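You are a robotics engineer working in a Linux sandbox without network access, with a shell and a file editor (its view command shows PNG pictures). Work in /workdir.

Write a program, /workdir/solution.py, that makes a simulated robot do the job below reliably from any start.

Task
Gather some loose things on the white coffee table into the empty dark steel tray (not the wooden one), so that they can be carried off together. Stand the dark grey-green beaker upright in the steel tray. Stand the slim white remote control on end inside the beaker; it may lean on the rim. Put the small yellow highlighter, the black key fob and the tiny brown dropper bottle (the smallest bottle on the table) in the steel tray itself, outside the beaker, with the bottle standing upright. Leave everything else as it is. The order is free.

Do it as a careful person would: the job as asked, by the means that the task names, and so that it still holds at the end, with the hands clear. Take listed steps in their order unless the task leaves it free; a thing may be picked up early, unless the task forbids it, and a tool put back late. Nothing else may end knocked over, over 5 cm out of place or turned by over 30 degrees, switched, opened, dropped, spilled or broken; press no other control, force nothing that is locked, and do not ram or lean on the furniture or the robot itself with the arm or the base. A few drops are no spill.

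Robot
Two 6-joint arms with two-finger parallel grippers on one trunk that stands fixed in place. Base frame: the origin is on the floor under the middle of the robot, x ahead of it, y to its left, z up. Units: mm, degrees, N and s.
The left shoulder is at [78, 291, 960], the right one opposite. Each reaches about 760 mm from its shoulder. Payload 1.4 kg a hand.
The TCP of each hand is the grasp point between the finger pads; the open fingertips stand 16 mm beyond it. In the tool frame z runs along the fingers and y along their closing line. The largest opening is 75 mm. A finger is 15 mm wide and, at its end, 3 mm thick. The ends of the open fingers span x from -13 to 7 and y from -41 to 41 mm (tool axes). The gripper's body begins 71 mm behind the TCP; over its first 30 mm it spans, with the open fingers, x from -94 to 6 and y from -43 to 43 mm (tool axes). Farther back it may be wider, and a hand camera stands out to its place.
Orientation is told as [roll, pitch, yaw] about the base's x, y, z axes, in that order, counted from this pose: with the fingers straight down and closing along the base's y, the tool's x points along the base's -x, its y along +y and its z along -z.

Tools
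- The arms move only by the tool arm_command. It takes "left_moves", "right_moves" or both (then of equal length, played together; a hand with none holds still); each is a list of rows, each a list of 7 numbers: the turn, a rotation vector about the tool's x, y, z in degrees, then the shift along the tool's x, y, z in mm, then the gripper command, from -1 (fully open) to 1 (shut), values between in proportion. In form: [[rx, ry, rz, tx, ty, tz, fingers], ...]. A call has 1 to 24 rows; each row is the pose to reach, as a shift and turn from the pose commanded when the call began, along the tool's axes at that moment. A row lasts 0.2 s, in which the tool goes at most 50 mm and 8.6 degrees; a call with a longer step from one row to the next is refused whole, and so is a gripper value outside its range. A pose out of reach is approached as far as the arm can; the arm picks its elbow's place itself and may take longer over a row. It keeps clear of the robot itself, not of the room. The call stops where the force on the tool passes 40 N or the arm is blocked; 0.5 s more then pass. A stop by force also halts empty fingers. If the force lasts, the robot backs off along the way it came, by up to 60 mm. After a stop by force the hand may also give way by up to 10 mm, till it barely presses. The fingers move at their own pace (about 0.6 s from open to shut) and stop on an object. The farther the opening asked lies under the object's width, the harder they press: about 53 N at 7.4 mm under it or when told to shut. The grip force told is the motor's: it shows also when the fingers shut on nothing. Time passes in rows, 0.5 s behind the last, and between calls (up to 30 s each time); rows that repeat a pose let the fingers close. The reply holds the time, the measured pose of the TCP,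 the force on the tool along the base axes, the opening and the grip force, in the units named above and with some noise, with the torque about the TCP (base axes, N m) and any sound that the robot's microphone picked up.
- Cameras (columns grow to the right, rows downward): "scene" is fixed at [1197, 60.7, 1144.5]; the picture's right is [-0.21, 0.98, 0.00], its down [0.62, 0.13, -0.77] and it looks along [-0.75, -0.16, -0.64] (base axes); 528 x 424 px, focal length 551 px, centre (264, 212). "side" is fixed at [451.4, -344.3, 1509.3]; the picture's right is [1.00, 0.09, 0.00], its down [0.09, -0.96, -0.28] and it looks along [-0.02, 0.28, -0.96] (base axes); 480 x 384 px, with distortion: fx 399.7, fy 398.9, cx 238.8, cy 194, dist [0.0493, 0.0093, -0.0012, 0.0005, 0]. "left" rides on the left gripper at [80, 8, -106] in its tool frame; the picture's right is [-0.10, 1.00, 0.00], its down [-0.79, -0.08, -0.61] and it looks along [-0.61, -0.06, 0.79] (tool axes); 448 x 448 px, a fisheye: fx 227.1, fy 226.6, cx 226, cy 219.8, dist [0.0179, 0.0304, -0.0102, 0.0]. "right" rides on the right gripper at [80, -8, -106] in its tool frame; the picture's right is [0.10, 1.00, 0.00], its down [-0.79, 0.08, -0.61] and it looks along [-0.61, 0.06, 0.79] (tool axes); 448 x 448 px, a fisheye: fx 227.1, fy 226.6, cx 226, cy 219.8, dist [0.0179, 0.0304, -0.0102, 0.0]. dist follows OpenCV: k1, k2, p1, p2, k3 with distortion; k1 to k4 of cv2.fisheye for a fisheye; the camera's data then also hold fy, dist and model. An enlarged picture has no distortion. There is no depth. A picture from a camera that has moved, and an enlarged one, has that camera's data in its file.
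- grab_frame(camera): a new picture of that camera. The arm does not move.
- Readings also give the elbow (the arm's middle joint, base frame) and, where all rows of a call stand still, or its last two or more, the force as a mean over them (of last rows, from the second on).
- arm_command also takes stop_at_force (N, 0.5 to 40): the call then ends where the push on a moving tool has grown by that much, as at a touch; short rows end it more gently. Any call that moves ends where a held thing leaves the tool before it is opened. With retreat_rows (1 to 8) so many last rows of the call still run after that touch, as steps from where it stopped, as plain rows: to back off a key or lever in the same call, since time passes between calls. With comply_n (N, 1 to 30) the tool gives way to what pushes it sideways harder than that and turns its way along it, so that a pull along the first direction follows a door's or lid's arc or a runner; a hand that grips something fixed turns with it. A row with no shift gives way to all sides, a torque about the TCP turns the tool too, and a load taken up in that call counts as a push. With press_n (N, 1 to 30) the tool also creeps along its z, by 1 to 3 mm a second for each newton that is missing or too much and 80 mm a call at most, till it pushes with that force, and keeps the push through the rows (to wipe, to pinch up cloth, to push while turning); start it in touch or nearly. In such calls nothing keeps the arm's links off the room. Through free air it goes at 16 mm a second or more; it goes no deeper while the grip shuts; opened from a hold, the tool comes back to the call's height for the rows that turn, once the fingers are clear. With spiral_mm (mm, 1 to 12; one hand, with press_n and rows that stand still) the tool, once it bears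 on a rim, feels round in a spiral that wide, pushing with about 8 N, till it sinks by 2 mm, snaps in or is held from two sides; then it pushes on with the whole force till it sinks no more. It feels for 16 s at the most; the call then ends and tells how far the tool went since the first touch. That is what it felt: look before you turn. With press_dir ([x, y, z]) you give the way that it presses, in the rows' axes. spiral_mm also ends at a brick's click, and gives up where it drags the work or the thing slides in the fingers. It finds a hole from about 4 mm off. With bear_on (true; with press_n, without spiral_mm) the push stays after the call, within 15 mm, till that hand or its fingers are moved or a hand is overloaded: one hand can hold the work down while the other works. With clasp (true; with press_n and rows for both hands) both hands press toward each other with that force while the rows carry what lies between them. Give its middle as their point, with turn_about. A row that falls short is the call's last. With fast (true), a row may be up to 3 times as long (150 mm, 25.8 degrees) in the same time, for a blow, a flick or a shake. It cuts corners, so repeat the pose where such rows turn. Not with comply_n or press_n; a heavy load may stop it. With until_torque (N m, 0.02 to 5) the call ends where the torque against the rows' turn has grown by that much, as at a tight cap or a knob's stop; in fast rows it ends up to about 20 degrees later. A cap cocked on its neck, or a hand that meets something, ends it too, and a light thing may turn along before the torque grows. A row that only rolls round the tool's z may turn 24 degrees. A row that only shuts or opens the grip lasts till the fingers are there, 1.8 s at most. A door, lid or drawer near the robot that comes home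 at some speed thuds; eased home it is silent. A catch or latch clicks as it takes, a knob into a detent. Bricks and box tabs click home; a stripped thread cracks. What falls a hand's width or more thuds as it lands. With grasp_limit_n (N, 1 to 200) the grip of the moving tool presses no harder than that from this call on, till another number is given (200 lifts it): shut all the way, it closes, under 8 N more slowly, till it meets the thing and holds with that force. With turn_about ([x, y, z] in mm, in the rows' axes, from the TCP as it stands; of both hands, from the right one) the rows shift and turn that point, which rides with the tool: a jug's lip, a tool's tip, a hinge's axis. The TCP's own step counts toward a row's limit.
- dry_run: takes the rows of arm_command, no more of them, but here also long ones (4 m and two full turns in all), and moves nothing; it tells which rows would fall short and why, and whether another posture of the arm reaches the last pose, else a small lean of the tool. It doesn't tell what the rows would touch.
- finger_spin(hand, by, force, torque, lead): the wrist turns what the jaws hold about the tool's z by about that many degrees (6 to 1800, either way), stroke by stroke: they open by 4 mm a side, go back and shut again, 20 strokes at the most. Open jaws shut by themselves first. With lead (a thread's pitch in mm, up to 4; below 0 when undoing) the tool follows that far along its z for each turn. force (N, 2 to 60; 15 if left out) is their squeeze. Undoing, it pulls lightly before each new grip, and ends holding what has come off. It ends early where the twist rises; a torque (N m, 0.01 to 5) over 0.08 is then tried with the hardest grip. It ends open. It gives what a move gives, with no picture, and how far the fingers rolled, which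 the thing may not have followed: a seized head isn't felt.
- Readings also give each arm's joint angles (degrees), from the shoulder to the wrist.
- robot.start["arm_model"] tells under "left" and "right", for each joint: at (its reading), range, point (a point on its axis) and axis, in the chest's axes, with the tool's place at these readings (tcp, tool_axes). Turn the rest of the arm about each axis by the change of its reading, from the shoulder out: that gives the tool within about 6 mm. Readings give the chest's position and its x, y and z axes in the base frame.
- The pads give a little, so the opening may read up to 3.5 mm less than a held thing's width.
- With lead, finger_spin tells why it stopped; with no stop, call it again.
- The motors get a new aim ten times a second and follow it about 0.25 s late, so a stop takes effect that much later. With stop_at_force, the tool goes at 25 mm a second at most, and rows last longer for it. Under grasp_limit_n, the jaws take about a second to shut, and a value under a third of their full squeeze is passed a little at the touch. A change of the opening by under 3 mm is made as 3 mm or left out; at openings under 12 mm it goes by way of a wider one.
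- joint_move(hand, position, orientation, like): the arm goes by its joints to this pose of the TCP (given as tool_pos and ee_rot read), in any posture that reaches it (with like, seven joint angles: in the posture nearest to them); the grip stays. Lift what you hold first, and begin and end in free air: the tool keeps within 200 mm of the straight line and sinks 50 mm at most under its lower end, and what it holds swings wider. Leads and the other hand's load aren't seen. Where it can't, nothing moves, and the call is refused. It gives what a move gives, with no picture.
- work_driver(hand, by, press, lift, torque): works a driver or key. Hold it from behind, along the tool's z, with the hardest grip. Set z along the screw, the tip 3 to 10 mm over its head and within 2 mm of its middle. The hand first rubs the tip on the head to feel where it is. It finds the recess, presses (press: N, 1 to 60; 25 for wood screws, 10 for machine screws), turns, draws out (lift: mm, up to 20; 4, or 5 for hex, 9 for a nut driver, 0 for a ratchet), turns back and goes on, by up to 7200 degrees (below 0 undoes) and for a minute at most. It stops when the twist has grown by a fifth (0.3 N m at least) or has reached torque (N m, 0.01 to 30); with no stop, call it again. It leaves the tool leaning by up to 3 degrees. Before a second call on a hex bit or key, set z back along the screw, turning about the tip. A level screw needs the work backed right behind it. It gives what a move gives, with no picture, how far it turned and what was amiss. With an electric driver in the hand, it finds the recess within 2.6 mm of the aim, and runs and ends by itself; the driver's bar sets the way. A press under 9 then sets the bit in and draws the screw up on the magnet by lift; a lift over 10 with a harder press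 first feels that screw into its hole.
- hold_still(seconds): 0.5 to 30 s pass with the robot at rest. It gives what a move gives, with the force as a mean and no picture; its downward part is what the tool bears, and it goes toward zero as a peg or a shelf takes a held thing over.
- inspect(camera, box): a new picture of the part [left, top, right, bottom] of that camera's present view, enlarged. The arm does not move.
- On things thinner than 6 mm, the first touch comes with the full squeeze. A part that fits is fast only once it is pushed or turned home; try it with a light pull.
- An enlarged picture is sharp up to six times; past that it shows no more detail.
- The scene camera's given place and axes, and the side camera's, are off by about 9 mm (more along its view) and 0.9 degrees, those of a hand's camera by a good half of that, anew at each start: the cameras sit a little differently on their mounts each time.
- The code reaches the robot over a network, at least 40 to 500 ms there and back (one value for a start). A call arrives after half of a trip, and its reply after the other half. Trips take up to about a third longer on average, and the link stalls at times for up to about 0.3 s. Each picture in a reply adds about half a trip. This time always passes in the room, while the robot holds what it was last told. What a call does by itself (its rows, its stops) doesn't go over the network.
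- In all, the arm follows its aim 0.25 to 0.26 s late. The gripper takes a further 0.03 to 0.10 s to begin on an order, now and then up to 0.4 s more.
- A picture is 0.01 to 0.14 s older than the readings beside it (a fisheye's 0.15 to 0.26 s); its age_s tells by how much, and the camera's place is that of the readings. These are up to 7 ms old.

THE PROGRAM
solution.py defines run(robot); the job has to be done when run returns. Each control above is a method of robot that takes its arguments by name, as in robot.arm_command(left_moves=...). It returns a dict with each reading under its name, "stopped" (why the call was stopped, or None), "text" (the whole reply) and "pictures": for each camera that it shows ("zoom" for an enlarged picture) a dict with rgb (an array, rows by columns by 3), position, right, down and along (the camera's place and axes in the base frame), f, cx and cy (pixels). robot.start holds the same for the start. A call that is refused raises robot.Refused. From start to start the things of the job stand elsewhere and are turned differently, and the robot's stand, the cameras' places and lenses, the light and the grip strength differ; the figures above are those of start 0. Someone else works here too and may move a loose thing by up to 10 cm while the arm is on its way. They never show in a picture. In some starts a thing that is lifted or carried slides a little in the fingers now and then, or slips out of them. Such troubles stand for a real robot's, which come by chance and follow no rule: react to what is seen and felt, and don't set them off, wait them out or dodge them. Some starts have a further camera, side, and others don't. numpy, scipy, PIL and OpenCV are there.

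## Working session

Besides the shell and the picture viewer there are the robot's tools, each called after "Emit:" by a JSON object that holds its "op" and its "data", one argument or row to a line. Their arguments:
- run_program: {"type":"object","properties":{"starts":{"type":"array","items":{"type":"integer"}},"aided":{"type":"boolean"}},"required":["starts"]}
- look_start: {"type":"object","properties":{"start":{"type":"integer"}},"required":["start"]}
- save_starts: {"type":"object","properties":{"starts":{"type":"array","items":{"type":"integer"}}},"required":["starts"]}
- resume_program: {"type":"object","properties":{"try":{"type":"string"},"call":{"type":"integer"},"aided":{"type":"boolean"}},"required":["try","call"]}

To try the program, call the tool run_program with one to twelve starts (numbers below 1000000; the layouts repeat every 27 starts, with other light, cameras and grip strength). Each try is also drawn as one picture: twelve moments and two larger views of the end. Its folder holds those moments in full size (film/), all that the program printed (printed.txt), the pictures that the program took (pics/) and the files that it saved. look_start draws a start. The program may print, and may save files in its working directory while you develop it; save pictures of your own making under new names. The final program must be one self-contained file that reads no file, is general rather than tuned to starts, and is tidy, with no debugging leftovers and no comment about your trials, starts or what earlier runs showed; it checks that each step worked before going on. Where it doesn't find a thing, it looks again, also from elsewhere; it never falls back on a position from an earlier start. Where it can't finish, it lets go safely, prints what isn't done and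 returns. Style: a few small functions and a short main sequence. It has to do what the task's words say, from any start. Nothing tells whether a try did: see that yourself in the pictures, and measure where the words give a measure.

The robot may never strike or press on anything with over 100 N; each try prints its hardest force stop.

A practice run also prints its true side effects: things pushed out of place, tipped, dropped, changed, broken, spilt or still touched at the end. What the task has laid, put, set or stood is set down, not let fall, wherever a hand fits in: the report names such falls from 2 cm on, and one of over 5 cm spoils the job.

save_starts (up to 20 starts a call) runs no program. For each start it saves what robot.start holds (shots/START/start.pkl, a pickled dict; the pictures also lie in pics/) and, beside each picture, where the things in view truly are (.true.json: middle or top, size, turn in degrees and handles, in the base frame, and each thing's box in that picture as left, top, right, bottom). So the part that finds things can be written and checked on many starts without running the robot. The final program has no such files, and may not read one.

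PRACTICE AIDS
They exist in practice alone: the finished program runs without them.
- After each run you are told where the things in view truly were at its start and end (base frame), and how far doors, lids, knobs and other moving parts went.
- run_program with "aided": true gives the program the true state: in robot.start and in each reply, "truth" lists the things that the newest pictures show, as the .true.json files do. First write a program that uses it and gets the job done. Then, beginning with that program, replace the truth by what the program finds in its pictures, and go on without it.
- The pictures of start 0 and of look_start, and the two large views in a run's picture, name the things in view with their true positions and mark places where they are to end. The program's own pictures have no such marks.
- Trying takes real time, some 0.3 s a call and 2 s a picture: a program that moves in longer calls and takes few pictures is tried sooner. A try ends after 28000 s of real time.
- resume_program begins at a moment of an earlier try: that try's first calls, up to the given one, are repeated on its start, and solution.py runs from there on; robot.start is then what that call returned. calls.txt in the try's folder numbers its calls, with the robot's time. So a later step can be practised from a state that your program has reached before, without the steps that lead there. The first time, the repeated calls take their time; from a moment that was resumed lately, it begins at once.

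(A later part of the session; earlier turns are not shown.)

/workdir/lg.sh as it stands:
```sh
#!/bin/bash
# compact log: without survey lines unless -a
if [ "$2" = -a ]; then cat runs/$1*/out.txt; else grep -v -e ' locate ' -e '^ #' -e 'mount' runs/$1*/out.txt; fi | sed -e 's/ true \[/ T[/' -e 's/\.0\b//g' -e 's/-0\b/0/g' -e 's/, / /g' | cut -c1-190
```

Emit:
{"op": "run_program", "data": {
  "starts": [91,70,67,75],
  "aided": true
}}

```text
start 91: the program ran to its end; ended at 684 s after 578 calls; force stops 0; side effects: none; picture: runs/021_start91/film.png
truly, at the start (base frame, mm): dark green beaker middle [543.0, -451.0, 479.0], turned 116.0 degrees; steel tray top [608.0, -119.0, 427.0], turned 92.0 degrees; remote control middle [429.0, -389.0, 433.0], turned 100.0 degrees; tea cup top [543.0, -451.0, 430.0], turned 116.0 degrees; small highlighter middle [463.0, 97.0, 431.0], turned -62.0 degrees; key fob middle [618.0, 161.0, 432.0], turned 169.0 degrees; dropper bottle middle [380.0, 140.0, 459.0], turned -90.0 degrees; lid middle [380.0, 140.0, 488.0], turned -90.0 degrees; tall red tea tin lid middle [467.0, 335.0, 667.0], turned -92.0 degrees; tall red tea tin middle [467.0, 335.0, 569.0], turned -92.0 degrees; round red tea caddy lid middle [636.0, 324.0, 634.0], turned -90.0 degrees; orange tea tin lid middle [464.0, 429.0, 630.0], turned -92.0 degrees; steel tray middle [608.0, -119.0, 449.0], turned 92.0 degrees; round red tea caddy middle [636.0, 324.0, 548.0], turned -90.0 degrees; slim red tea caddy lid middle [589.0, 411.0, 614.0], turned -90.0 degrees; orange tea tin middle [464.0, 429.0, 548.0], turned -92.0 degrees
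truly, at the end (base frame, mm): dark green beaker middle [611.0, -180.0, 483.0], turned -175.0 degrees; steel tray top [618.0, -139.0, 427.0], turned 96.0 degrees; remote control middle [617.0, -182.0, 501.0], turned 144.0 degrees; tea cup top [611.0, -180.0, 434.0], turned -175.0 degrees; small highlighter middle [468.0, -151.0, 435.0], turned -33.0 degrees; key fob middle [504.0, -103.0, 436.0], turned -36.0 degrees; dropper bottle middle [517.0, -207.0, 463.0], turned -141.0 degrees; tall red tea tin lid middle [467.0, 335.0, 667.0], turned -92.0 degrees; lid middle [517.0, -207.0, 492.0], turned -141.0 degrees; tall red tea tin middle [467.0, 335.0, 569.0], turned -92.0 degrees; orange tea tin lid middle [464.0, 429.0, 630.0], turned -92.0 degrees; round red tea caddy lid middle [636.0, 324.0, 634.0], turned -90.0 degrees; slim red tea caddy lid middle [589.0, 411.0, 614.0], turned -90.0 degrees; orange tea tin middle [464.0, 429.0, 548.0], turned -92.0 degrees; steel tray middle [618.0, -139.0, 449.0], turned 96.0 degrees; round red tea caddy middle [636.0, 324.0, 548.0], turned -90.0 degrees
truly, parts that move: coffee table drawer slides from 0 (shut) to 320 (open) mm: 0 at the start, 0 to 0 on the way, 0 at the end
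the tray is not where it was
Everything is in the tray.

start 70: the program ran to its end; ended at 478 s after 408 calls; force stops 0; side effects: none; picture: runs/021_start70/film.png
truly, at the start (base frame, mm): dark green beaker middle [616.0, -445.0, 479.0], turned 47.0 degrees; steel tray top [583.0, -44.0, 427.0], turned 90.0 degrees; remote control middle [464.0, -394.0, 433.0], turned 18.0 degrees; tea cup top [616.0, -445.0, 430.0], turned 47.0 degrees; small highlighter middle [475.0, 164.0, 431.0], turned -65.0 degrees; key fob middle [590.0, 204.0, 432.0], turned 162.0 degrees; dropper bottle middle [380.0, 140.0, 459.0], turned -90.0 degrees; lid middle [380.0, 140.0, 488.0], turned -90.0 degrees; tall red tea tin lid middle [467.0, 335.0, 667.0], turned -92.0 degrees; tall red tea tin middle [467.0, 335.0, 569.0], turned -92.0 degrees; round red tea caddy lid middle [636.0, 324.0, 634.0], turned -90.0 degrees; orange tea tin lid middle [464.0, 429.0, 630.0], turned -92.0 degrees; steel tray middle [583.0, -44.0, 449.0], turned 90.0 degrees; round red tea caddy middle [636.0, 324.0, 548.0], turned -90.0 degrees; slim red tea caddy lid middle [589.0, 411.0, 614.0], turned -90.0 degrees; orange tea tin middle [464.0, 429.0, 548.0], turned -92.0 degrees
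truly, at the end (base frame, mm): dark green beaker middle [622.0, -76.0, 483.0], turned 104.0 degrees; steel tray top [583.0, -44.0, 427.0], turned 90.0 degrees; remote control middle [623.0, -74.0, 501.0], turned 55.0 degrees; tea cup top [622.0, -76.0, 434.0], turned 104.0 degrees; small highlighter middle [462.0, -47.0, 435.0], turned -97.0 degrees; key fob middle [486.0, 25.0, 436.0], turned 160.0 degrees; dropper bottle middle [503.0, -98.0, 463.0], turned -86.0 degrees; tall red tea tin lid middle [467.0, 335.0, 667.0], turned -92.0 degrees; orange tea tin lid middle [464.0, 429.0, 630.0], turned -92.0 degrees; tall red tea tin middle [467.0, 335.0, 569.0], turned -92.0 degrees; lid middle [503.0, -98.0, 492.0], turned -86.0 degrees; round red tea caddy lid middle [636.0, 324.0, 634.0], turned -90.0 degrees; slim red tea caddy lid middle [589.0, 411.0, 614.0], turned -90.0 degrees; orange tea tin middle [464.0, 429.0, 548.0], turned -92.0 degrees; slim red tea caddy middle [589.0, 411.0, 537.0], turned -90.0 degrees; round red tea caddy middle [636.0, 324.0, 548.0], turned -90.0 degrees
Everything is in the tray.

start 67: the program ran to its end; ended at 461 s after 318 calls; force stops 0; side effects: none; picture: runs/021_start67/film.png
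truly, at the start (base frame, mm): dark green beaker middle [660.0, -266.0, 479.0], turned -57.0 degrees; steel tray top [540.0, -40.0, 427.0], turned -90.0 degrees; remote control middle [421.0, -314.0, 433.0], turned 56.0 degrees; tea cup top [660.0, -266.0, 430.0], turned -57.0 degrees; small highlighter middle [623.0, 184.0, 431.0], turned -64.0 degrees; key fob middle [475.0, 242.0, 432.0], turned 14.0 degrees; dropper bottle middle [380.0, 190.0, 459.0], turned -90.0 degrees; lid middle [380.0, 190.0, 488.0], turned -90.0 degrees; tall red tea tin lid middle [467.0, 385.0, 667.0], turned -92.0 degrees; tall red tea tin middle [467.0, 385.0, 569.0], turned -92.0 degrees; round red tea caddy lid middle [636.0, 374.0, 634.0], turned -90.0 degrees; steel tray middle [540.0, -40.0, 449.0], turned -90.0 degrees; orange tea tin lid middle [464.0, 479.0, 630.0], turned -92.0 degrees; round red tea caddy middle [636.0, 374.0, 548.0], turned -90.0 degrees; slim red tea caddy lid middle [589.0, 462.0, 614.0], turned -90.0 degrees; orange tea tin middle [464.0, 479.0, 548.0], turned -92.0 degrees
truly, at the end (base frame, mm): dark green beaker middle [595.0, -76.0, 483.0], turned -36.0 degrees; steel tray top [540.0, -40.0, 427.0], turned -90.0 degrees; remote control middle [603.0, -73.0, 501.0], turned -169.0 degrees; tea cup top [595.0, -76.0, 434.0], turned -36.0 degrees; small highlighter middle [419.0, -92.0, 435.0], turned -60.0 degrees; key fob middle [437.0, -8.0, 436.0], turned -80.0 degrees; dropper bottle middle [518.0, 22.0, 463.0], turned -111.0 degrees; tall red tea tin lid middle [467.0, 385.0, 667.0], turned -92.0 degrees; orange tea tin lid middle [464.0, 479.0, 630.0], turned -92.0 degrees; tall red tea tin middle [467.0, 385.0, 569.0], turned -92.0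 degrees; round red tea caddy lid middle [636.0, 374.0, 634.0], turned -90.0 degrees; slim red tea caddy lid middle [589.0, 462.0, 614.0], turned -90.0 degrees; orange tea tin middle [464.0, 479.0, 548.0], turned -92.0 degrees; lid middle [518.0, 22.0, 492.0], turned -111.0 degrees; round red tea caddy middle [636.0, 374.0, 548.0], turned -90.0 degrees; steel tray middle [540.0, -40.0, 449.0], turned -90.0 degrees
Everything is in the tray.

start 75: the program ran to its end; ended at 431 s after 308 calls; force stops 0; side effects: none; picture: runs/021_start75/film.png
truly, at the start (base frame, mm): dark green beaker middle [552.0, -312.0, 479.0], turned -56.0 degrees; steel tray top [530.0, -27.0, 427.0], turned 91.0 degrees; remote control middle [407.0, -364.0, 433.0], turned 95.0 degrees; tea cup top [552.0, -312.0, 430.0], turned -56.0 degrees; small highlighter middle [538.0, 258.0, 431.0], turned 168.0 degrees; key fob middle [576.0, 159.0, 432.0], turned -177.0 degrees; dropper bottle middle [380.0, 190.0, 459.0], turned -90.0 degrees; lid middle [380.0, 190.0, 488.0], turned -90.0 degrees; tall red tea tin lid middle [467.0, 385.0, 667.0], turned -92.0 degrees; tall red tea tin middle [467.0, 385.0, 569.0], turned -92.0 degrees; orange tea tin lid middle [464.0, 479.0, 630.0], turned -92.0 degrees; round red tea caddy lid middle [636.0, 374.0, 634.0], turned -90.0 degrees; steel tray middle [530.0, -27.0, 449.0], turned 91.0 degrees; orange tea tin middle [464.0, 479.0, 548.0], turned -92.0 degrees; round red tea caddy middle [636.0, 374.0, 548.0], turned -90.0 degrees; slim red tea caddy lid middle [589.0, 461.0, 614.0], turned -90.0 degrees
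truly, at the end (base frame, mm): dark green beaker middle [578.0, -54.0, 483.0], turned 11.0 degrees; steel tray top [530.0, -27.0, 427.0], turned 91.0 degrees; remote control middle [582.0, -49.0, 501.0], turned 51.0 degrees; tea cup top [578.0, -54.0, 434.0], turned 11.0 degrees; small highlighter middle [414.0, -36.0, 435.0], turned 100.0 degrees; key fob middle [446.0, 33.0, 436.0], turned 161.0 degrees; dropper bottle middle [520.0, 42.0, 463.0], turned -106.0 degrees; tall red tea tin lid middle [467.0, 385.0, 667.0], turned -92.0 degrees; lid middle [520.0, 42.0, 492.0], turned -106.0 degrees; tall red tea tin middle [467.0, 385.0, 569.0], turned -92.0 degrees; round red tea caddy lid middle [636.0, 374.0, 634.0], turned -90.0 degrees; steel tray middle [530.0, -27.0, 449.0], turned 91.0 degrees; orange tea tin lid middle [464.0, 479.0, 630.0], turned -92.0 degrees; round red tea caddy middle [636.0, 374.0, 548.0], turned -90.0 degrees; slim red tea caddy lid middle [589.0, 461.0, 614.0], turned -90.0 degrees
Everything is in the tray.
```

```bash
cd /workdir && cat solution.py | head -3 && ./lg.sh 021_start91 | cut -c1-165 | head -75
```

```text
import sys; sys.path.insert(0,'/workdir')
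from dev import run
    right afar 0.52 [609 -105 473 0 0 1] bias [-4.4 -6.9 0.6] [0.6 4.8 0.1] T[608 -119 449] y92 h48
    left afar 0.54 [609 -105 473 0 0 1] bias [-9.8 -25.8 -2] [1.3 4.3 0.4] T[608 -119 449] y92 h48
c31 t124 PLAN left bottle tray_places cost 12 from [378 158 462 0 -30 15] to [468 -40 466 0 -30 -44]
  #8 c38 approach bott 0.64 [391 154 459 0 4 0] d[8.1 -5.4 -1.6 0.1 3.5 0] T[380 140 459] y-90 h68
  c50 lower [378 158 461 0 -35 15] off [0.1 0.9 0.2] free slack 22 -44/5 -9/2 -22/4 -4/4 -3/3 -4/3 -3/2
  #9 c54 check_load bott 0.47 [371 162 501 1 2 -5] in[4 0 -4 -10 34 -18]>[5 -1 6 -13 33 -24] op 25.9 T[372 145 490] y-91 h69
   replan cost 9 hand [472 -42 457 -1 -36 -44] thing [472 -44 464 0 0 -64] bias [-5.8 -28.5 -2.7]
  #10 afar 0.48 [609 -105 473 0 0 1]
  #11 c59 check_load bott 0.51 [473 -46 524 1 -1 -62] in[5 -1 6 -13 33 -24]>[6 0 5 -11 33 -22] op 25.9 T[472 -53 511] y-150 h69
   replan cost 9 hand [471 -43 457 -2 -35 -42] thing [472 -44 464 0 0 -61] bias [-5.8 -28.5 -2.7]
  c77 lower [471 -43 457 -2 -35 -42] off [4.2 -3.5 11.8] touch slack 8 -5/6 -2/3 -3/6 -3/7 0/6 0/3 0/5 1/-9
  #12 c82 confirm bott 0.60 [474 -48 475 -1 -2 -61] d[1.9 -4.2 10.6 -1.9 0.4 0.1] T[475 -56 463] y-148 h68
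c84 t250 PLAN right bottle corner_cleared cost 4 from [470 -48 468 0 -10 -1] to [502 -176 468 0 -10 41]
  #13 c89 approach bott 0.74 [474 -30 468 3 2 -61] d[0.1 18.4 3.4 3.1 -1.6 0.1] T[475 -56 463] y-148 h68
  c99 lower [469 -45 467 0 -15 -1] off [1.5 0.4 0.4] free slack 10 -40/7 -11/5 -23/9 -4/6 -3/4 -3/6 -3/5
  #14 c103 check_load bott 0.50 [468 -53 493 -3 1 -73] in[4 0 -4 -13 7 -61]>[6 -1 -5 -16 6 -73] op 26.9 T[465 -60 491] y-148 h70
   replan cost 1 hand [499 -172 468 -1 -16 1] thing [506 -173 465 0 0 -71] bias [-4.3 1.1 1.1]
  #15 afar 0.46 [609 -105 473 0 0 1]
  #16 c107 check_load bott 0.49 [508 -174 524 0 0 -72] in[6 -1 -5 -16 6 -73]>[7 0 -6 -16 5 -73] op 26.9 T[500 -181 521] y-147 h69
   replan cost 0 hand [497 -173 469 0 -17 2] thing [506 -173 465 0 0 -71] bias [-4.3 1.1 1.1]
  c124 lower [497 -173 469 0 -17 2] off [5.2 2 0.2] touch slack 21 -3/3 -2/5 -3/6 -3/4 -2/5 0/8 0/8 0/-3
  #17 c129 confirm bott 0.73 [508 -168 466 2 2 -71] d[2.6 5.1 1.2 2.2 -1.5 0.1] T[505 -179 463] y-145 h68
c130 t361 PLAN left highlighter tray_places cost 21 from [454 137 442 0 -30 -61] to [462 -27 446 0 -30 -39]
  #18 c135 approach high 0.67 [466 114 435 -1 -1 -62] d[0.5 0.6 4.4 0.8 0.2 0.1] T[463 97 431] y-62 h12
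  c148 lower [454 137 442 0 -30 -62] off [1 0.3 2.7] touch slack 19 -21/4 -3/4 -4/5 -2/4 -1/8 0/14 0/19 1/7
   replan cost 11 hand [472 -36 448 -7 -36 -34] thing [493 -53 440 -6 -7 -38] bias [-5.9 -28.7 -1.3]
  #19 afar 0.44 [609 -105 473 0 0 1]
   replan cost 10 hand [472 -36 448 -7 -36 -34] thing [493 -53 440 -6 -7 -38] bias [-5.9 -28.7 -1.3]
  c173 lower [472 -36 448 -7 -36 -34] off [3.4 -2.6 14.4] touch slack 8 0/1 -3/1 -5/4 -4/2 0/7 -3/9 0/11 1/-10
  #20 c178 confirm high 0.70 [496 -57 445 -2 6 -39] d[3.2 -3.3 9.8 2.3 6.2 0.1] T[495 -64 435] y-39 h12
c178 t464 PLAN left fob nearer_places cost 9 from [595 146 461 0 -42 -35] to [395 156 461 0 -42 -35]
  #21 c183 approach fob 0.55 [647 176 433 0 1 170] d[11.3 2.5 0.8 0.6 -1.3 1.2] T[618 161 432] y169 h15
  c201 lower [594 146 460 0 -46 -35] off [0.6 0.7 4] touch slack 3 -3/7 -4/2 -3/6 -2/8 -3/11 0/13 1/5 -1/-7
  #22 c207 confirm fob 0.68 [422 200 440 -1 -1 170] d[-13.5 6.4 7.1 1.1 1.3 0.6] T[421 184 432] y170 h15
c209 t532 PLAN right highlighter nearer_places cost 16 from [480 -11 477 27 -14 -1] to [480 -51 477 27 -14 -1]
  #23 c214 approach high 0.65 [500 -46 431 -2 -1 -41] d[3.9 10.8 -3.9 -1.7 0.5 -2.1] T[495 -64 435] y-39 h12
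  c233 lower [480 -10 477 27 -14 -1] off [4.5 3.4 0.9] touch slack 12 -2/4 -2/9 -1/6 -2/10 -1/6 -1/7 -1/6 1/-3
  #24 c238 confirm high 0.72 [479 -112 429 -6 -6 -21] d[-17.1 -15.8 -6.2 -8.5 -1 19.5] T[476 -117 435] y-19 h12
c243 t606 PLAN left fob tray_places cost 33 from [395 205 442 0 -40 -10] to [471 -36 446 0 -40 -39]
  #25 c249 approach fob 0.53 [423 200 439 0 0 170] d[1.3 0.6 6.7 0.3 0.2 0.7] T[421 184 432] y170 h15
  c265 lower [395 205 442 0 -40 -10] off [0.1 0.3 2.1] touch slack 14 -4/4 -2/5 -2/2 -5/3 0/10 0/14 0/21 0/6
   replan cost 16 hand [472 -45 449 -8 -40 -34] thing [493 -63 439 6 0 141] bias [-1.2 -27.8 0.4]
  #26 afar 0.43 [616 -130 473 0 0 5]
>> the tray is not where it was
  c285 lower [419 74 456 13 -26 -146] off [2.2 -2.9 7.8] touch slack 6 2/2 -20/4 -2/3 -3/4 0/6 0/8 -1/8 1/-1
    left afar 0.51 [616 -130 473 0 0 5] bias [-3.8 -23.5 0.9] [1.8 4.1 0.6] T[616 -143 449] y96 h48
c300 t738 PLAN left fob handy_places cost 9 from [410 53 442 0 -5 42] to [469 175 442 0 -5 -20]
  #31 c307 approach fob 0.64 [408 46 436 2 2 42] d[-3.7 -8.3 3.6 0.4 3.2 0.3] T[421 47 432] y43 h15
  c324 lower [410 52 442 0 -5 42] off [0.5 0.8 -1] touch slack 13 -3/4 -4/4 -2/6 -4/5 -1/6 -1/8 0/9 1/-1
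  #32 c328 check_load fob 0.56 [404 64 456 0 0 42] in[2 -1 -9 0 5 0]>[4 0 -12 -1 5 0] op 32.9 T[410 57 459] y43 h16
   replan cost 4 hand [413 78 443 1 -5 -40] thing [417 75 431 0 0 -40] bias [-5.7 -27.6 2.6]
  #33 afar 0.51 [616 -129 473 0 0 5]
  #34 c332 check_load fob 0.48 [420 75 490 0 0 -39] in[4 0 -12 -1 5 0]>[7 0 -14 -1 5 0] op 32.9 T[427 56 493] y-39 h17
   replan cost 3 hand [414 79 444 1 -5 -40] thing [420 75 431 0 0 -40] bias [-5.7 -27.6 2.6]
  c349 lower [414 79 444 1 -5 -40] off [1.2 -1.2 -2.7] touch slack 11 -3/5 -2/0 -5/9 -2/9 -1/7 -1/8 0/9 1/-4
  #35 c354 confirm fob 0.67 [417 79 434 -1 4 -40] d[-3.2 4.2 1.1 1.7 3.9 0.4] T[427 54 432] y-39 h15
c356 t844 PLAN right highlighter nearer_places cost 16 from [449 -63 475 23 -25 3] to [479 -103 475 23 -25 3]
  #36 c360 approach high 0.62 [491 -111 427 0 -2 -21] d[14.8 -7.9 -8 0.6 -1.5 -1] T[476 -117 435] y-19 h12
  c370 lower [450 -63 475 23 -25 2] off [5.9 2.8 10.5] touch slack 20 -11/5 -18/6 -2/2 -2/6 -1/9 -1/12 -1/10 2/-1
  #37 c375 confirm high 0.72 [453 -148 444 -3 -4 -33] d[-53.3 -14.5 8.9 -4 -2.4 -12.5] T[467 -158 435] y-32 h12
c380 t912 PLAN left fob tray_places cost 35 from [396 95 446 10 -35 -46] to [468 -51 450 10 -35 -80]
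  #38 c384 approach fob 0.63 [414 78 439 -1 0 -40] d[-3 -1.1 6.1 0.6 0.9 0.8] T[427 54 432] y-39 h15
  c397 lower [395 96 442 0 -40 -40] off [1 -1.8 0.4] touch slack 16 -4/4 -2/3 -3/6 -3/4 -2/9 0/13 0/22 0/10
   replan cost 18 hand [465 -69 449 -8 -40 -30] thing [487 -86 439 -6 0 -35] bias [-6.7 -28 4.7]
  #39 afar 0.44 [617 -130 473 0 0 6]
   replan cost 16 hand [465 -69 449 -8 -40 -30] thing [487 -86 439 -6 0 -35] bias [-6.7 -28 4.7]
  c425 lower [465 -69 449 -8 -40 -30] off [3.5 -4.5 7.9] touch slack 4 -4/6 -1/4 -3/7 -1/7 -1/10 -1/9 0/7 2/-10
  #40 c430 confirm fob 0.55 [496 -88 440 -1 1 -35] d[9.6 -2.2 3.7 0.8 1.4 0.5] T[504 -103 436] y-36 h15
c434 t1005 PLAN right beaker tray_places cost 8 from [535 -397 527 -5 -20 2] to [566 -155 531 -5 -20 67]
  #41 c439 approach beak 0.71 [529 -462 494 -1 -1 0] d[-11.8 -25.9 14.7 -1 0.6 0] T[543 -451 479] y116 h108
  #42 c446 approach beak 0.68 [540 -449 480 -1 0 0] d[0.7 -3.7 0.6 -1.3 0.5 0] T[543 -451 479] y116 h108
  c455 lower [535 -407 527 -5 -20 2] off [1.1 0.2 1.5] free slack 23 -28/6 2/2 -22/4 -3/3 -4/5 -1/5 -3/1
  #43 c459 check_load beak 0.54 [537 -448 496 -2 -1 -3] in[-11 -35 -50 5 20 0]>[-5 -41 -58 2 17 -3] op 4.9 T[527 -449 501] y115 h112
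   replan cost 3 hand [579 -156 538 -3 -17 66] thing [624 -164 483 0 0 63] bias [1.5 0.4 -1.4]
  #44 afar 0.40 [619 -126 473 0 0 5]
```

```bash
cd /workdir && cat build.sh use.sh && wc -l src/*.py && cat src/a_head.py src/b_models.py
```

```text
#!/bin/bash
# concatenates the parts into one file (default solution.py)
python3 - "$1" <<'PY'
import glob,sys
parts=[open(f).read().strip('\n') for f in sorted(glob.glob('/workdir/src/[a-y]_*.py'))]
open(sys.argv[1] or '/workdir/solution.py','w').write('\n\n\n'.join(parts)+'\n')
PY
#!/bin/bash
# makes solution.py a stub for a dev module
printf "import sys; sys.path.insert(0,'/workdir')\nfrom ${1:-dev} import run\n" > /workdir/solution.py
   99 src/a_head.py
   62 src/b_models.py
  156 src/c_vision.py
   31 src/d_arm.py
  115 src/e_hand.py
  264 src/f_plan.py
  178 src/g_see.py
  196 src/h_act.py
   42 src/i_main.py
 1143 total
"""Gather the beaker, remote control, highlighter, key fob and dropper bottle into the steel tray.

Poses are 4 x 4 matrices in the base frame, in mm and degrees. A hand's frame has its origin at the TCP, z back up
the fingers, y along their closing line and x away from the camera. A thing's frame has its origin at its middle.
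"""
from collections import namedtuple
from contextlib import suppress
from itertools import product

import cv2
import numpy as np
from scipy.spatial.transform import Rotation

TABLE, FLOOR, RIM = 425.0, 429.0, 473.0         # heights of the table top and of the tray's floor and rim
TRAY_RIM, TRAY_FLOOR = (416, 288), (346, 220)   # length and width
OPEN = 75.0
SIDES = {'left': 1, 'right': -1}
UP = np.array([0.0, 0.0, 1.0])


class Setback(Exception):
    """A step did not work; the job goes on from a new look."""


# ---------------------------------------------------------------- geometry

def frame(x=0, y=0, z=0, roll=0, pitch=0, yaw=0):
    """A pose, or an array of poses where the arguments are arrays."""
    six = np.stack(np.broadcast_arrays(x, y, z, roll, pitch, yaw), -1).astype(float)
    pose = np.tile(np.eye(4), (six.size // 6, 1, 1))
    pose[:, :3, :3] = Rotation.from_euler('xyz', six.reshape(-1, 6)[:, 3:], degrees=True).as_matrix()
    pose[:, :3, 3] = six.reshape(-1, 6)[:, :3]
    return pose.reshape(*six.shape[:-1], 4, 4)


def combine(*factors):
    """All products of one pose from each of the factors."""
    poses = np.eye(4)[None]
    for factor in factors:
        poses = (poses[:, None] @ np.reshape(factor, (1, -1, 4, 4))).reshape(-1, 4, 4)
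    return poses


def apply(pose, points):
    return np.asarray(points, float) @ np.swapaxes(pose[..., :3, :3], -1, -2) + pose[..., None, :3, 3]


def shifted(pose, shift):
    pose = pose.copy()
    pose[..., :3, 3] += shift
    return pose


def turned(pose, rotation):
    pose = pose.copy()
    pose[..., :3, :3] = rotation @ pose[..., :3, :3]
    return pose


def spun(pose, yaw):
    """The pose turned on the spot about the vertical."""
    return turned(pose, frame(yaw=yaw)[:3, :3])


def distance(a, b):
    return np.linalg.norm((a - b)[..., :3, 3], axis=-1)


def gap(a, b):
    """The level distance between two poses."""
    return np.linalg.norm(a[..., :2, 3] - b[..., :2, 3], axis=-1)


def heading(poses):
    return np.degrees(np.arctan2(poses[..., 1, 0], poses[..., 0, 0]))


def level(pose, height):
    return frame(*pose[:2, 3], height, yaw=heading(pose))


def turn(a, b):
    """The angle between two poses."""
    return np.degrees(np.arccos(np.clip(((a[..., :3, :3] * b[..., :3, :3]).sum((-1, -2)) - 1) / 2, -1, 1)))


def grid(x, y, z, step=12):
    """Points that fill a box with these ranges."""
    axes = [np.linspace(a, b, 1 + int(np.ceil(abs(b - a) / step))) for a, b in (x, y, z)]
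    return np.stack(np.meshgrid(*axes), -1).reshape(-1, 3)


def unit(v):
    return v / np.linalg.norm(v, axis=-1, keepdims=True)


inv = np.linalg.inv


# ---------------------------------------------------------------- what the things look like

def outline(length, width, z, x=0, y=0, corner=0):
    n = 1 if corner == 0 else 3 if corner < 8 else 9
    angle = np.radians(np.arange(4)[:, None] * 90 + np.linspace(0, 90, n)).ravel()
    return np.c_[x + np.repeat([1, -1, -1, 1], n) * (length / 2 - corner) + corner * np.cos(angle),
                 y + np.repeat([1, 1, -1, -1], n) * (width / 2 - corner) + corner * np.sin(angle), np.full(4 * n, z)]


def disc(diameter, z, x=0):
    return outline(diameter, diameter, z, x, corner=diameter / 2)


def solid(low, high, colour, *marks):
    """A convex part, with (outline, colour) marks on its top.

    A colour is counted from the table's; a single number is counted from the surface that the thing stands on.
    """
    return np.r_[low, high], colour, marks


def finger_model(opening):
    def section(side, z, back, thick):
        inner, outer = side * (opening / 2 + 1), side * (opening / 2 + 1 + thick)
        return np.array([[-7, inner, z], [back, inner, z], [back, outer, z], [-7, outer, z]])
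    cuts = [(-16, 5, 3), (0, 20, 6), (20, 39, 11), (40, 58, 20)]
    return [solid(section(side, *a), section(side, *b), (.12, .12, .12))
            for side in (-1, 1) for a, b in zip(cuts, cuts[1:])]


GRIPPER = [(grid((7, 7), (-110, 110), (45, 150)), (.12, .12, .12), ())]
REMOTE_KEYS = [(outline(9.5, 10.5, 8.5, x, y), (1.1, .55, .28) if (x, y) == (0, -8.3) else (1.05, 1, .95))
               for x in (0, -17, -34.2, -51.5) for y in (-8.3, 8.3)]
MODEL = {
    'remote': [solid(outline(134, 41, -7, corner=4), outline(134, 41, 5, corner=4), (1, .95, .95),
                     (outline(132, 39, 8, corner=4), (1.35, 1.25, 1.1)),
                     (outline(38.5, 30, 8.5, 40.5), (.85, .9, .8)), *REMOTE_KEYS)],
    'fob': [solid(outline(68, 31.5, -6, corner=6), outline(68, 31.5, 4, corner=6), (.17, .16, .19),
                  *[(outline(11, 16, 7.5, x), (.42, .4, .36)) for x in (-16.2, 0, 16.2)]),
            solid(disc(25, -6, 47), disc(25, -5, 47), (.4, .4, .4), (disc(20, -5.5, 47), 1))],
    'highlighter': [solid(outline(45, 20.5, -5, -11, corner=3), outline(45, 20.5, 4, -11, corner=3), (.7, .7, .14)),
                    solid(outline(22, 19, -5, 22.5), outline(22, 19, 4.5, 22.5), (.2, .19, .2))],
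    'bottle': [solid(disc(27.5, -35.5), np.r_[disc(27.5, 4), disc(21, 15)], (.36, .24, .2)),
               solid(disc(24, 15), disc(24, 16.5), (.7, .7, .7)), solid(disc(20, 16.5), disc(20, 20), (.2, .13, .11)),
               solid(disc(24, 20), disc(24, 35.5), (.68, .68, .68), (disc(23, 35.5), (1, 1, 1)))],
    'beaker': [solid(disc(62, -54), disc(81.4, 54), (.5, .52, .5),
                     (disc(81.4, 54), (.18, .24, .25)), (disc(76.8, 54), (.7, .72, .7)))],
    'tray': [solid(outline(*TRAY_RIM, -3, corner=45), outline(*TRAY_RIM, -2, corner=45), .41,
                   (outline(394, 267, -2, corner=33), .18), (outline(360, 231, -39, corner=26), .5))],
}
REMOTE_END = [solid(outline(17, 42, -30, corner=4), outline(17, 42, 0, corner=4), (.6, .6, .6),
                    (outline(17, 42, 0, corner=4), (1.5, 1.5, 1.5)))]
SIZE = {'beaker': (81, 81, 108), 'remote': (135, 42, 17), 'fob': (70, 34, 15), 'highlighter': (68, 22, 12),
        'bottle': (28, 28, 71)}
OPENING = {'remote': 66, 'fob': 58, 'highlighter': 46, 'bottle': 56, 'beaker': 40}      # of the fingers, round each
SMALL, FLAT = ('bottle', 'highlighter', 'fob'), ('highlighter', 'fob', 'remote')


def lies(name, pose):
    return name in FLAT or pose[2, 2] < .7
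```

```bash
cd /workdir && cat src/c_vision.py src/d_arm.py src/e_hand.py
```

```text
# ---------------------------------------------------------------- pictures

Picture = namedtuple('Picture', 'pose f centre fisheye rgb seen', defaults=(None, None, None))
LOOK_DOWN = frame(roll=180)


def picture(raw):
    pose = np.eye(4)
    pose[:3] = np.c_[raw['right'], raw['down'], raw['along'], raw['position']]
    return Picture(pose, np.array([raw['f'], raw.get('fy', raw['f'])]), np.array([raw['cx'], raw['cy']]) - .5,
                   raw['dist'] if raw.get('model') == 'fisheye' else None, raw['rgb'],
                   np.ones(raw['rgb'].shape[:2], np.uint8))


def project(pic, points):
    q = (np.asarray(points, float) - pic.pose[:3, 3]) @ pic.pose[:3, :3]
    if pic.fisheye is None:
        scale = 1 / np.maximum(q[..., 2], 1e-3)
    else:
        r = np.hypot(q[..., 0], q[..., 1]) + 1e-9
        angle = np.arctan2(r, q[..., 2])
        scale = angle * np.polyval([*pic.fisheye[::-1], 1], np.minimum(angle, 1.3) ** 2) / r
    return q[..., :2] * scale[..., None] * pic.f + pic.centre


def ray(pic, pixels):
    d = (pixels - pic.centre) / pic.f
    return np.concatenate([d, np.ones_like(d[..., :1])], -1) @ pic.pose[:3, :3].T


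def window(pic, points, grain, axes=None, margin=8):
    """The picture redrawn round some points at `grain` mm a pixel, as by a camera turned to them or to `axes`."""
    eye, middle = pic.pose[:3, 3], np.mean(points, 0)
    pose = np.eye(4) if axes is None else axes.copy()
    if axes is None:
        along = unit(middle - eye)
        down = unit(np.cross(along, pic.pose[:3, 0]))
        pose[:3, :3] = np.c_[np.cross(down, along), down, along]
    pose[:3, 3] = eye
    view = Picture(pose, (middle - eye) @ pose[:3, 2] / grain, np.zeros(2))
    uv = project(view, points).clip(-900, 900)
    view = view._replace(centre=margin - uv.min(0))
    grid = np.dstack(np.meshgrid(*map(np.arange, np.ptp(uv, axis=0).astype(int) + 2 * margin)))
    source = project(pic, eye + ray(view, grid)).clip(-1e4, 1e4).astype(np.float32)
    smooth = cv2.GaussianBlur(pic.rgb, (0, 0), max(.3, .45 * pic.f[0] * grain / np.linalg.norm(middle - eye)))
    return view._replace(rgb=cv2.remap(smooth, source, None, cv2.INTER_LINEAR, borderMode=cv2.BORDER_REPLICATE),
                         seen=cv2.remap(pic.seen, source, None, cv2.INTER_NEAREST))


def corners(model, pose):
    return apply(pose, np.concatenate([part[0] for part in model]))


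def draw(pic, model, pose, ground=1.0):
    """How the model would look in this picture, and which pixels it covers."""
    height, width = pic.seen.shape
    image = np.full((3 * height, 3 * width, 4), (150 * ground,) * 3 + (0,), np.uint8)
    eye = apply(inv(pose), pic.pose[None, :3, 3])[0]
    for points, colour, marks in sorted(model, key=lambda part: -np.linalg.norm(part[0].mean(0) - eye)):
        for points, colour in [(points, colour)] + [mark for mark in marks if eye[2] > mark[0][0, 2]]:
            uv = (48 * project(pic, apply(pose, points)) + 16).clip(-1e6, 1e6).astype(np.int32)
            colour = [ground * colour] * 3 if np.isscalar(colour) else colour
            cv2.fillConvexPoly(image, cv2.convexHull(uv), [150 * c for c in colour] + [255], shift=4)
    image = cv2.resize(image, (width, height), interpolation=cv2.INTER_AREA)
    return image[..., :3], (image[..., 3] > 0).astype(np.uint8)


def grow(mask, pixels):
    return cv2.dilate(mask, cv2.getStructuringElement(cv2.MORPH_ELLIPSE, (2 * pixels + 1,) * 2))


def detail(rgb):
    """Edge directions and local colour contrast, which soft shadows and colour casts hardly change."""
    logs = np.log(cv2.GaussianBlur(rgb.astype(np.float32), (0, 0), 1.1) + 6)
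    tones = cv2.transform(logs, np.float32([[.33, .33, .33], [1, -1, 0], [.4, .4, -.8]]))
    dx, dy = cv2.Sobel(tones, -1, 1, 0, scale=1 / 8), cv2.Sobel(tones, -1, 0, 1, scale=1 / 8)
    xx, yy, xy = (cv2.transform(part, np.ones((1, 3))) for part in (dx * dx, dy * dy, dx * dy))
    edges = np.dstack([xx - yy, 2 * xy]) / (xx + yy + .025 ** 2)[..., None]
    contrast = (tones - cv2.GaussianBlur(tones, (0, 0), 3.5)) * np.float32([4, 8, 8])
    return np.dstack([1.4 * edges, np.tanh(contrast)])


def search(view, model, poses, ground=1.0):
    """Slide the model, in each of the poses, over the view: (score, pose), best first."""
    seen = detail(view.rgb) * view.seen[..., None]
    power, found = (seen ** 2).sum(2), []
    for pose in poses:
        uv = project(view, corners(model, pose))
        width, height = np.ptp(uv, axis=0).astype(int) + 12
        if height > power.shape[0] or width > power.shape[1]:
            continue
        patch = view._replace(centre=view.centre + 6 - uv.min(0), seen=np.empty((height, width)))
        rgb, cover = draw(patch, model, pose, ground)
        mask = grow(cover, 2).astype(np.float32)
        wanted = detail(rgb) * mask[..., None]
        own = (wanted ** 2).sum()
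        score = sum(cv2.matchTemplate(seen[..., i], wanted[..., i], cv2.TM_CCORR) for i in range(5))
        score /= np.sqrt(own * (cv2.matchTemplate(power, mask, cv2.TM_CCORR) + .1 * own))
        for _ in range(3):
            _, best, _, at = cv2.minMaxLoc(score)
            cv2.circle(score, at, 20, 0, -1)
            depth = (inv(view.pose) @ pose)[2, 3]
            place = view.pose[:3, 3] + depth * ray(view, project(patch, pose[:3, 3]) + at)
            found.append((best, shifted(pose, place - pose[:3, 3])))
    return sorted(found, key=lambda match: -match[0])


def best(matches):
    return max(matches, key=lambda match: match[0])


def likeness(wanted, seen):
    """Up to 1 where both the edges and the colours agree; a shadow has only edges."""
    both, own, other = (np.add.reduceat((a * b).sum(0), [0, 2])
                        for a, b in ((wanted, seen), (wanted, wanted), (seen, seen)))
    return float(np.sqrt(np.prod(both.clip(0) / np.sqrt(own * (other + .1 * own) + 1e-6))))


def refine(pic, model, pose, play, grains, ground=1.0, pivot=None, axes=None):
    """Fit the model to the picture from coarse to fine: (score, pose).

    `play` is the doubt in x, y, z, roll, pitch and yaw, in the model's own frame or in that of the pivot.
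    """
    pivot = pose if pivot is None else pivot
    free, x, own = np.flatnonzero(play), np.zeros(6), inv(pivot) @ pose
    hold = (.03 / np.array(play, float)[free]) ** 2
    radius = np.linalg.norm(corners(model, own), axis=1).max()

    def drawn(x):
        return draw(view, model, pivot @ frame(*x) @ own, ground)

    def looks(x):
        wanted = detail(drawn(x)[0])[mask].ravel()
        return wanted / (np.linalg.norm(wanted) + 1e-6)

    for grain in grains:
        view = window(pic, corners(model, pivot @ frame(*x) @ own), grain, axes)
        whole = grow(drawn(x)[1], 4)
        mask = whole * view.seen > 0
        if mask.sum() < 30:
            return 0.0, pose
        seen = detail(view.rgb)[mask].ravel()
        steps = np.diag(.4 * grain * np.r_[1, 1, 1, [np.degrees(1 / radius)] * 3])[free]
        for _ in range(8):
            now = looks(x)
            slope = np.array([(looks(x + s) - looks(x - s)) / (2 * s.sum()) for s in steps])
            gain = max(now @ seen, 1e-3)
            change = np.zeros(6)
            change[free] = np.linalg.solve(slope @ slope.T + np.diag(hold),
                                           slope @ (seen / gain - now) - hold * x[free])
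            x = max((x + k * change for k in (0, 1, 3, 8)),
                    key=lambda x: looks(x) @ seen / gain - hold @ x[free] ** 2 / 2)
            if looks(x) @ seen < 1.002 * gain:
                break
    score = likeness(detail(drawn(x)[0])[mask], seen.reshape(-1, 5))
    return score * min(1, 2 * mask.sum() / whole.sum()) - 2 * hold @ x[free] ** 2, pivot @ frame(*x) @ own
# ---------------------------------------------------------------- what the arms can reach

WRIST = [44, 0, 166.3]      # where the wrist's joints meet the hand, in its frame


def shoulder(side):
    return frame(60, 300 * SIDES[side], 960)


def bearing(hand, poses):
    """The direction from the hand's shoulder to the poses."""
    way = (poses - hand.shoulder)[..., :3, 3]
    return np.degrees(np.arctan2(way[..., 1], way[..., 0]))


def slack(side, poses):
    """How many degrees the joints stay from their nearest limit in these poses of the hand; below 0: out of reach."""
    upper, fore = 264, 252.2
    wrist = apply(poses, [WRIST])[..., 0, :] - shoulder(side)[:3, 3]
    out = unit(wrist * [1, 1, 0])
    r, across, z = (np.einsum('...i,...ij->j...', axis, poses[..., :3, :3]) for axis in (out, np.cross(UP, out), UP))
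    lean = np.arctan2(-r[2], z[2])
    far, high = (wrist * out).sum(-1) - 20 - 74 * np.sin(lean), wrist[..., 2] + 74 * np.cos(lean)
    span = np.hypot(far, high)
    rise = np.arctan2(high, far) + np.arccos(np.clip((upper ** 2 + span ** 2 - fore ** 2) / (2 * upper * span), -1, 1))
    drop = np.arctan2(high - upper * np.sin(rise), far - upper * np.cos(rise))
    ahead = r * np.cos(lean) + z * np.sin(lean)
    rise, drop, lean, sideways, roll = np.degrees(
        [rise, drop, lean, np.arcsin(across[2].clip(-1, 1)), np.arctan2(ahead[1], ahead[0])])
    return np.min([rise + 28, (rise - drop - 12 - (span - upper - fore).clip(0)) / 2, 160 - rise + drop,
                   88 - abs(drop + 76.25 - lean), 88 - abs(sideways), 118 - abs(roll)], 0)
# ---------------------------------------------------------------- driving one hand

def path(*stops, step=40):
    """Poses a row apart, from the first of the stops through the others. The wrist never rolls round behind."""
    def parts(pose):
        twist = np.degrees(np.arctan2(pose[1, 0] - pose[0, 1], pose[0, 0] + pose[1, 1]))
        swing = Rotation.from_matrix((pose @ frame(yaw=-twist))[:3, :3]).as_rotvec(degrees=True)
        return np.r_[pose[:3, 3], swing, twist]

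    rows = []
    for a, b in zip(map(parts, stops), map(parts, stops[1:])):
        count = int(max(np.linalg.norm((b - a)[:3]) / step, np.linalg.norm((b - a)[3:]) / 6)) + 1
        rows.extend(np.linspace(a, b, count + 1)[1:])
    rows = np.array(rows)
    return turned(frame(*rows.T[:3], yaw=rows[:, 6]), Rotation.from_rotvec(rows[:, 3:6], degrees=True).as_matrix())


class Hand:
    """A hand and its camera. Its readings are off by `bias` and `tilt`, which are told anew from the pictures."""

    def __init__(self, robot, side):
        self.robot, self.side, self.reading = robot, side, robot.start
        self.bias, self.tilt, self.mount, self.biases = np.zeros(3), np.eye(3), np.eye(4), []
        self.asked, self.load, self.taken_at = OPEN, None, None
        camera = picture(robot.start['pictures'][side])
        self.camera = camera._replace(pose=inv(self.read) @ camera.pose)

    @property
    def read(self):
        return frame(*self.reading[self.side + '_tool_pos'], *self.reading[self.side + '_ee_rot'])

    @property
    def pose(self):
        return self.as_true(self.read)

    @property
    def shoulder(self):
        return self.as_true(shoulder(self.side))

    @property
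    def opening(self):
        return self.reading[self.side + '_opening']

    @property
    def push(self):
        return self.reading[self.side + '_contact_force'][2]

    def as_true(self, poses):
        return shifted(turned(poses, self.tilt), -self.bias)

    def as_read(self, poses):
        return shifted(turned(poses, self.tilt.T), self.bias)

    def slack(self, poses):
        return slack(self.side, self.as_read(poses))

    def is_at(self, pose):
        self.bias, self.tilt = (self.read - pose)[:3, 3], pose[:3, :3] @ self.read[:3, :3].T
        self.biases = [self.bias]

    def send(self, steps):
        """Play poses that are counted from the hand as it stands."""
        rows = np.c_[Rotation.from_matrix(steps[:, :3, :3]).as_rotvec(degrees=True), steps[:, :3, 3]]
        rows = np.c_[rows * [-1, 1, -1, -1, 1, -1], np.full(len(rows), 1 - 2 * self.asked / OPEN)]
        try:
            self.reading = self.robot.arm_command(**{self.side + '_moves': rows.tolist()})
        except self.robot.Refused as refusal:
            raise Setback(f'a move of the {self.side} arm was refused: {refusal}')
        if self.reading['stopped']:
            raise Setback(f"the {self.side} arm was stopped: {self.reading['stopped']}")

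    def move(self, *stops, step=40):
        rows = np.r_[self.read[None], path(self.read, *map(self.as_read, stops), step=step)]
        for i in range(0, len(rows) - 1, 24):
            self.send(inv(rows[i]) @ rows[i + 1:i + 25])

    def reach(self, pose):
        """Move to the pose, and make up for what the joints' friction leaves undone."""
        for _ in range(4 if self.slack(pose) > 1 else 1):
            if distance(self.pose, pose) > 2.5 or turn(self.pose, pose) > 2:
                self.move(pose, step=20)

    def grip(self, opening):
        if self.asked != opening:
            self.asked = opening
            self.send(np.eye(4)[None])

    def look(self, points=None, behind=(), between=False):
        """A picture, enlarged round the points if any.

        The hand and each (model, pose) of `behind` count as unseen; the fingers hide nothing that is `between` them.
        """
        self.reading = self.robot.hold_still(seconds=.5)
        if points is None:
            pic = picture(self.robot.grab_frame(camera=self.side)['pictures'][self.side])
            cv2.circle(pic.seen, tuple(pic.centre.astype(int)), 340, 0, 200)
        else:
            uv = project(self.camera, apply(inv(self.pose @ self.mount), points))
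            half = np.clip(np.ptp(uv, axis=0).max() / 2, 37, 150)
            middle = np.clip((uv.min(0) + uv.max(0)) / 2, half, len(self.camera.seen) - half)
            box = np.r_[middle - half, middle + half].astype(int).tolist()
            pic = picture(self.robot.inspect(camera=self.side, box=box)['pictures']['zoom'])
        pic = pic._replace(pose=self.pose @ self.mount @ inv(self.read) @ pic.pose)
        for model, pose in [(GRIPPER + finger_model(self.opening) * (not between), self.pose), *behind]:
            pic.seen[grow(draw(pic, model, pose)[1], int(pic.f[0] / 60)) > 0] = 0
        return pic

    def calibrate(self):
        """Tell from the open fingertips how the camera sits on its mount."""
        self.grip(OPEN)
        pic = self.look(apply(self.pose, grid((-20, 7), (-52, 52), (-16, 10))), between=True)
        score, fingers = best(refine(pic, finger_model(OPEN), self.pose @ start, [8, 8, 8, 0, 0, 0], (3, 1.5, .7))
                              for start in combine(frame(y=[-4, 4]), frame([-6, 6], 0, [9, -9])))
        if score > .25:
            self.mount = inv(fingers) @ self.pose @ self.mount
```

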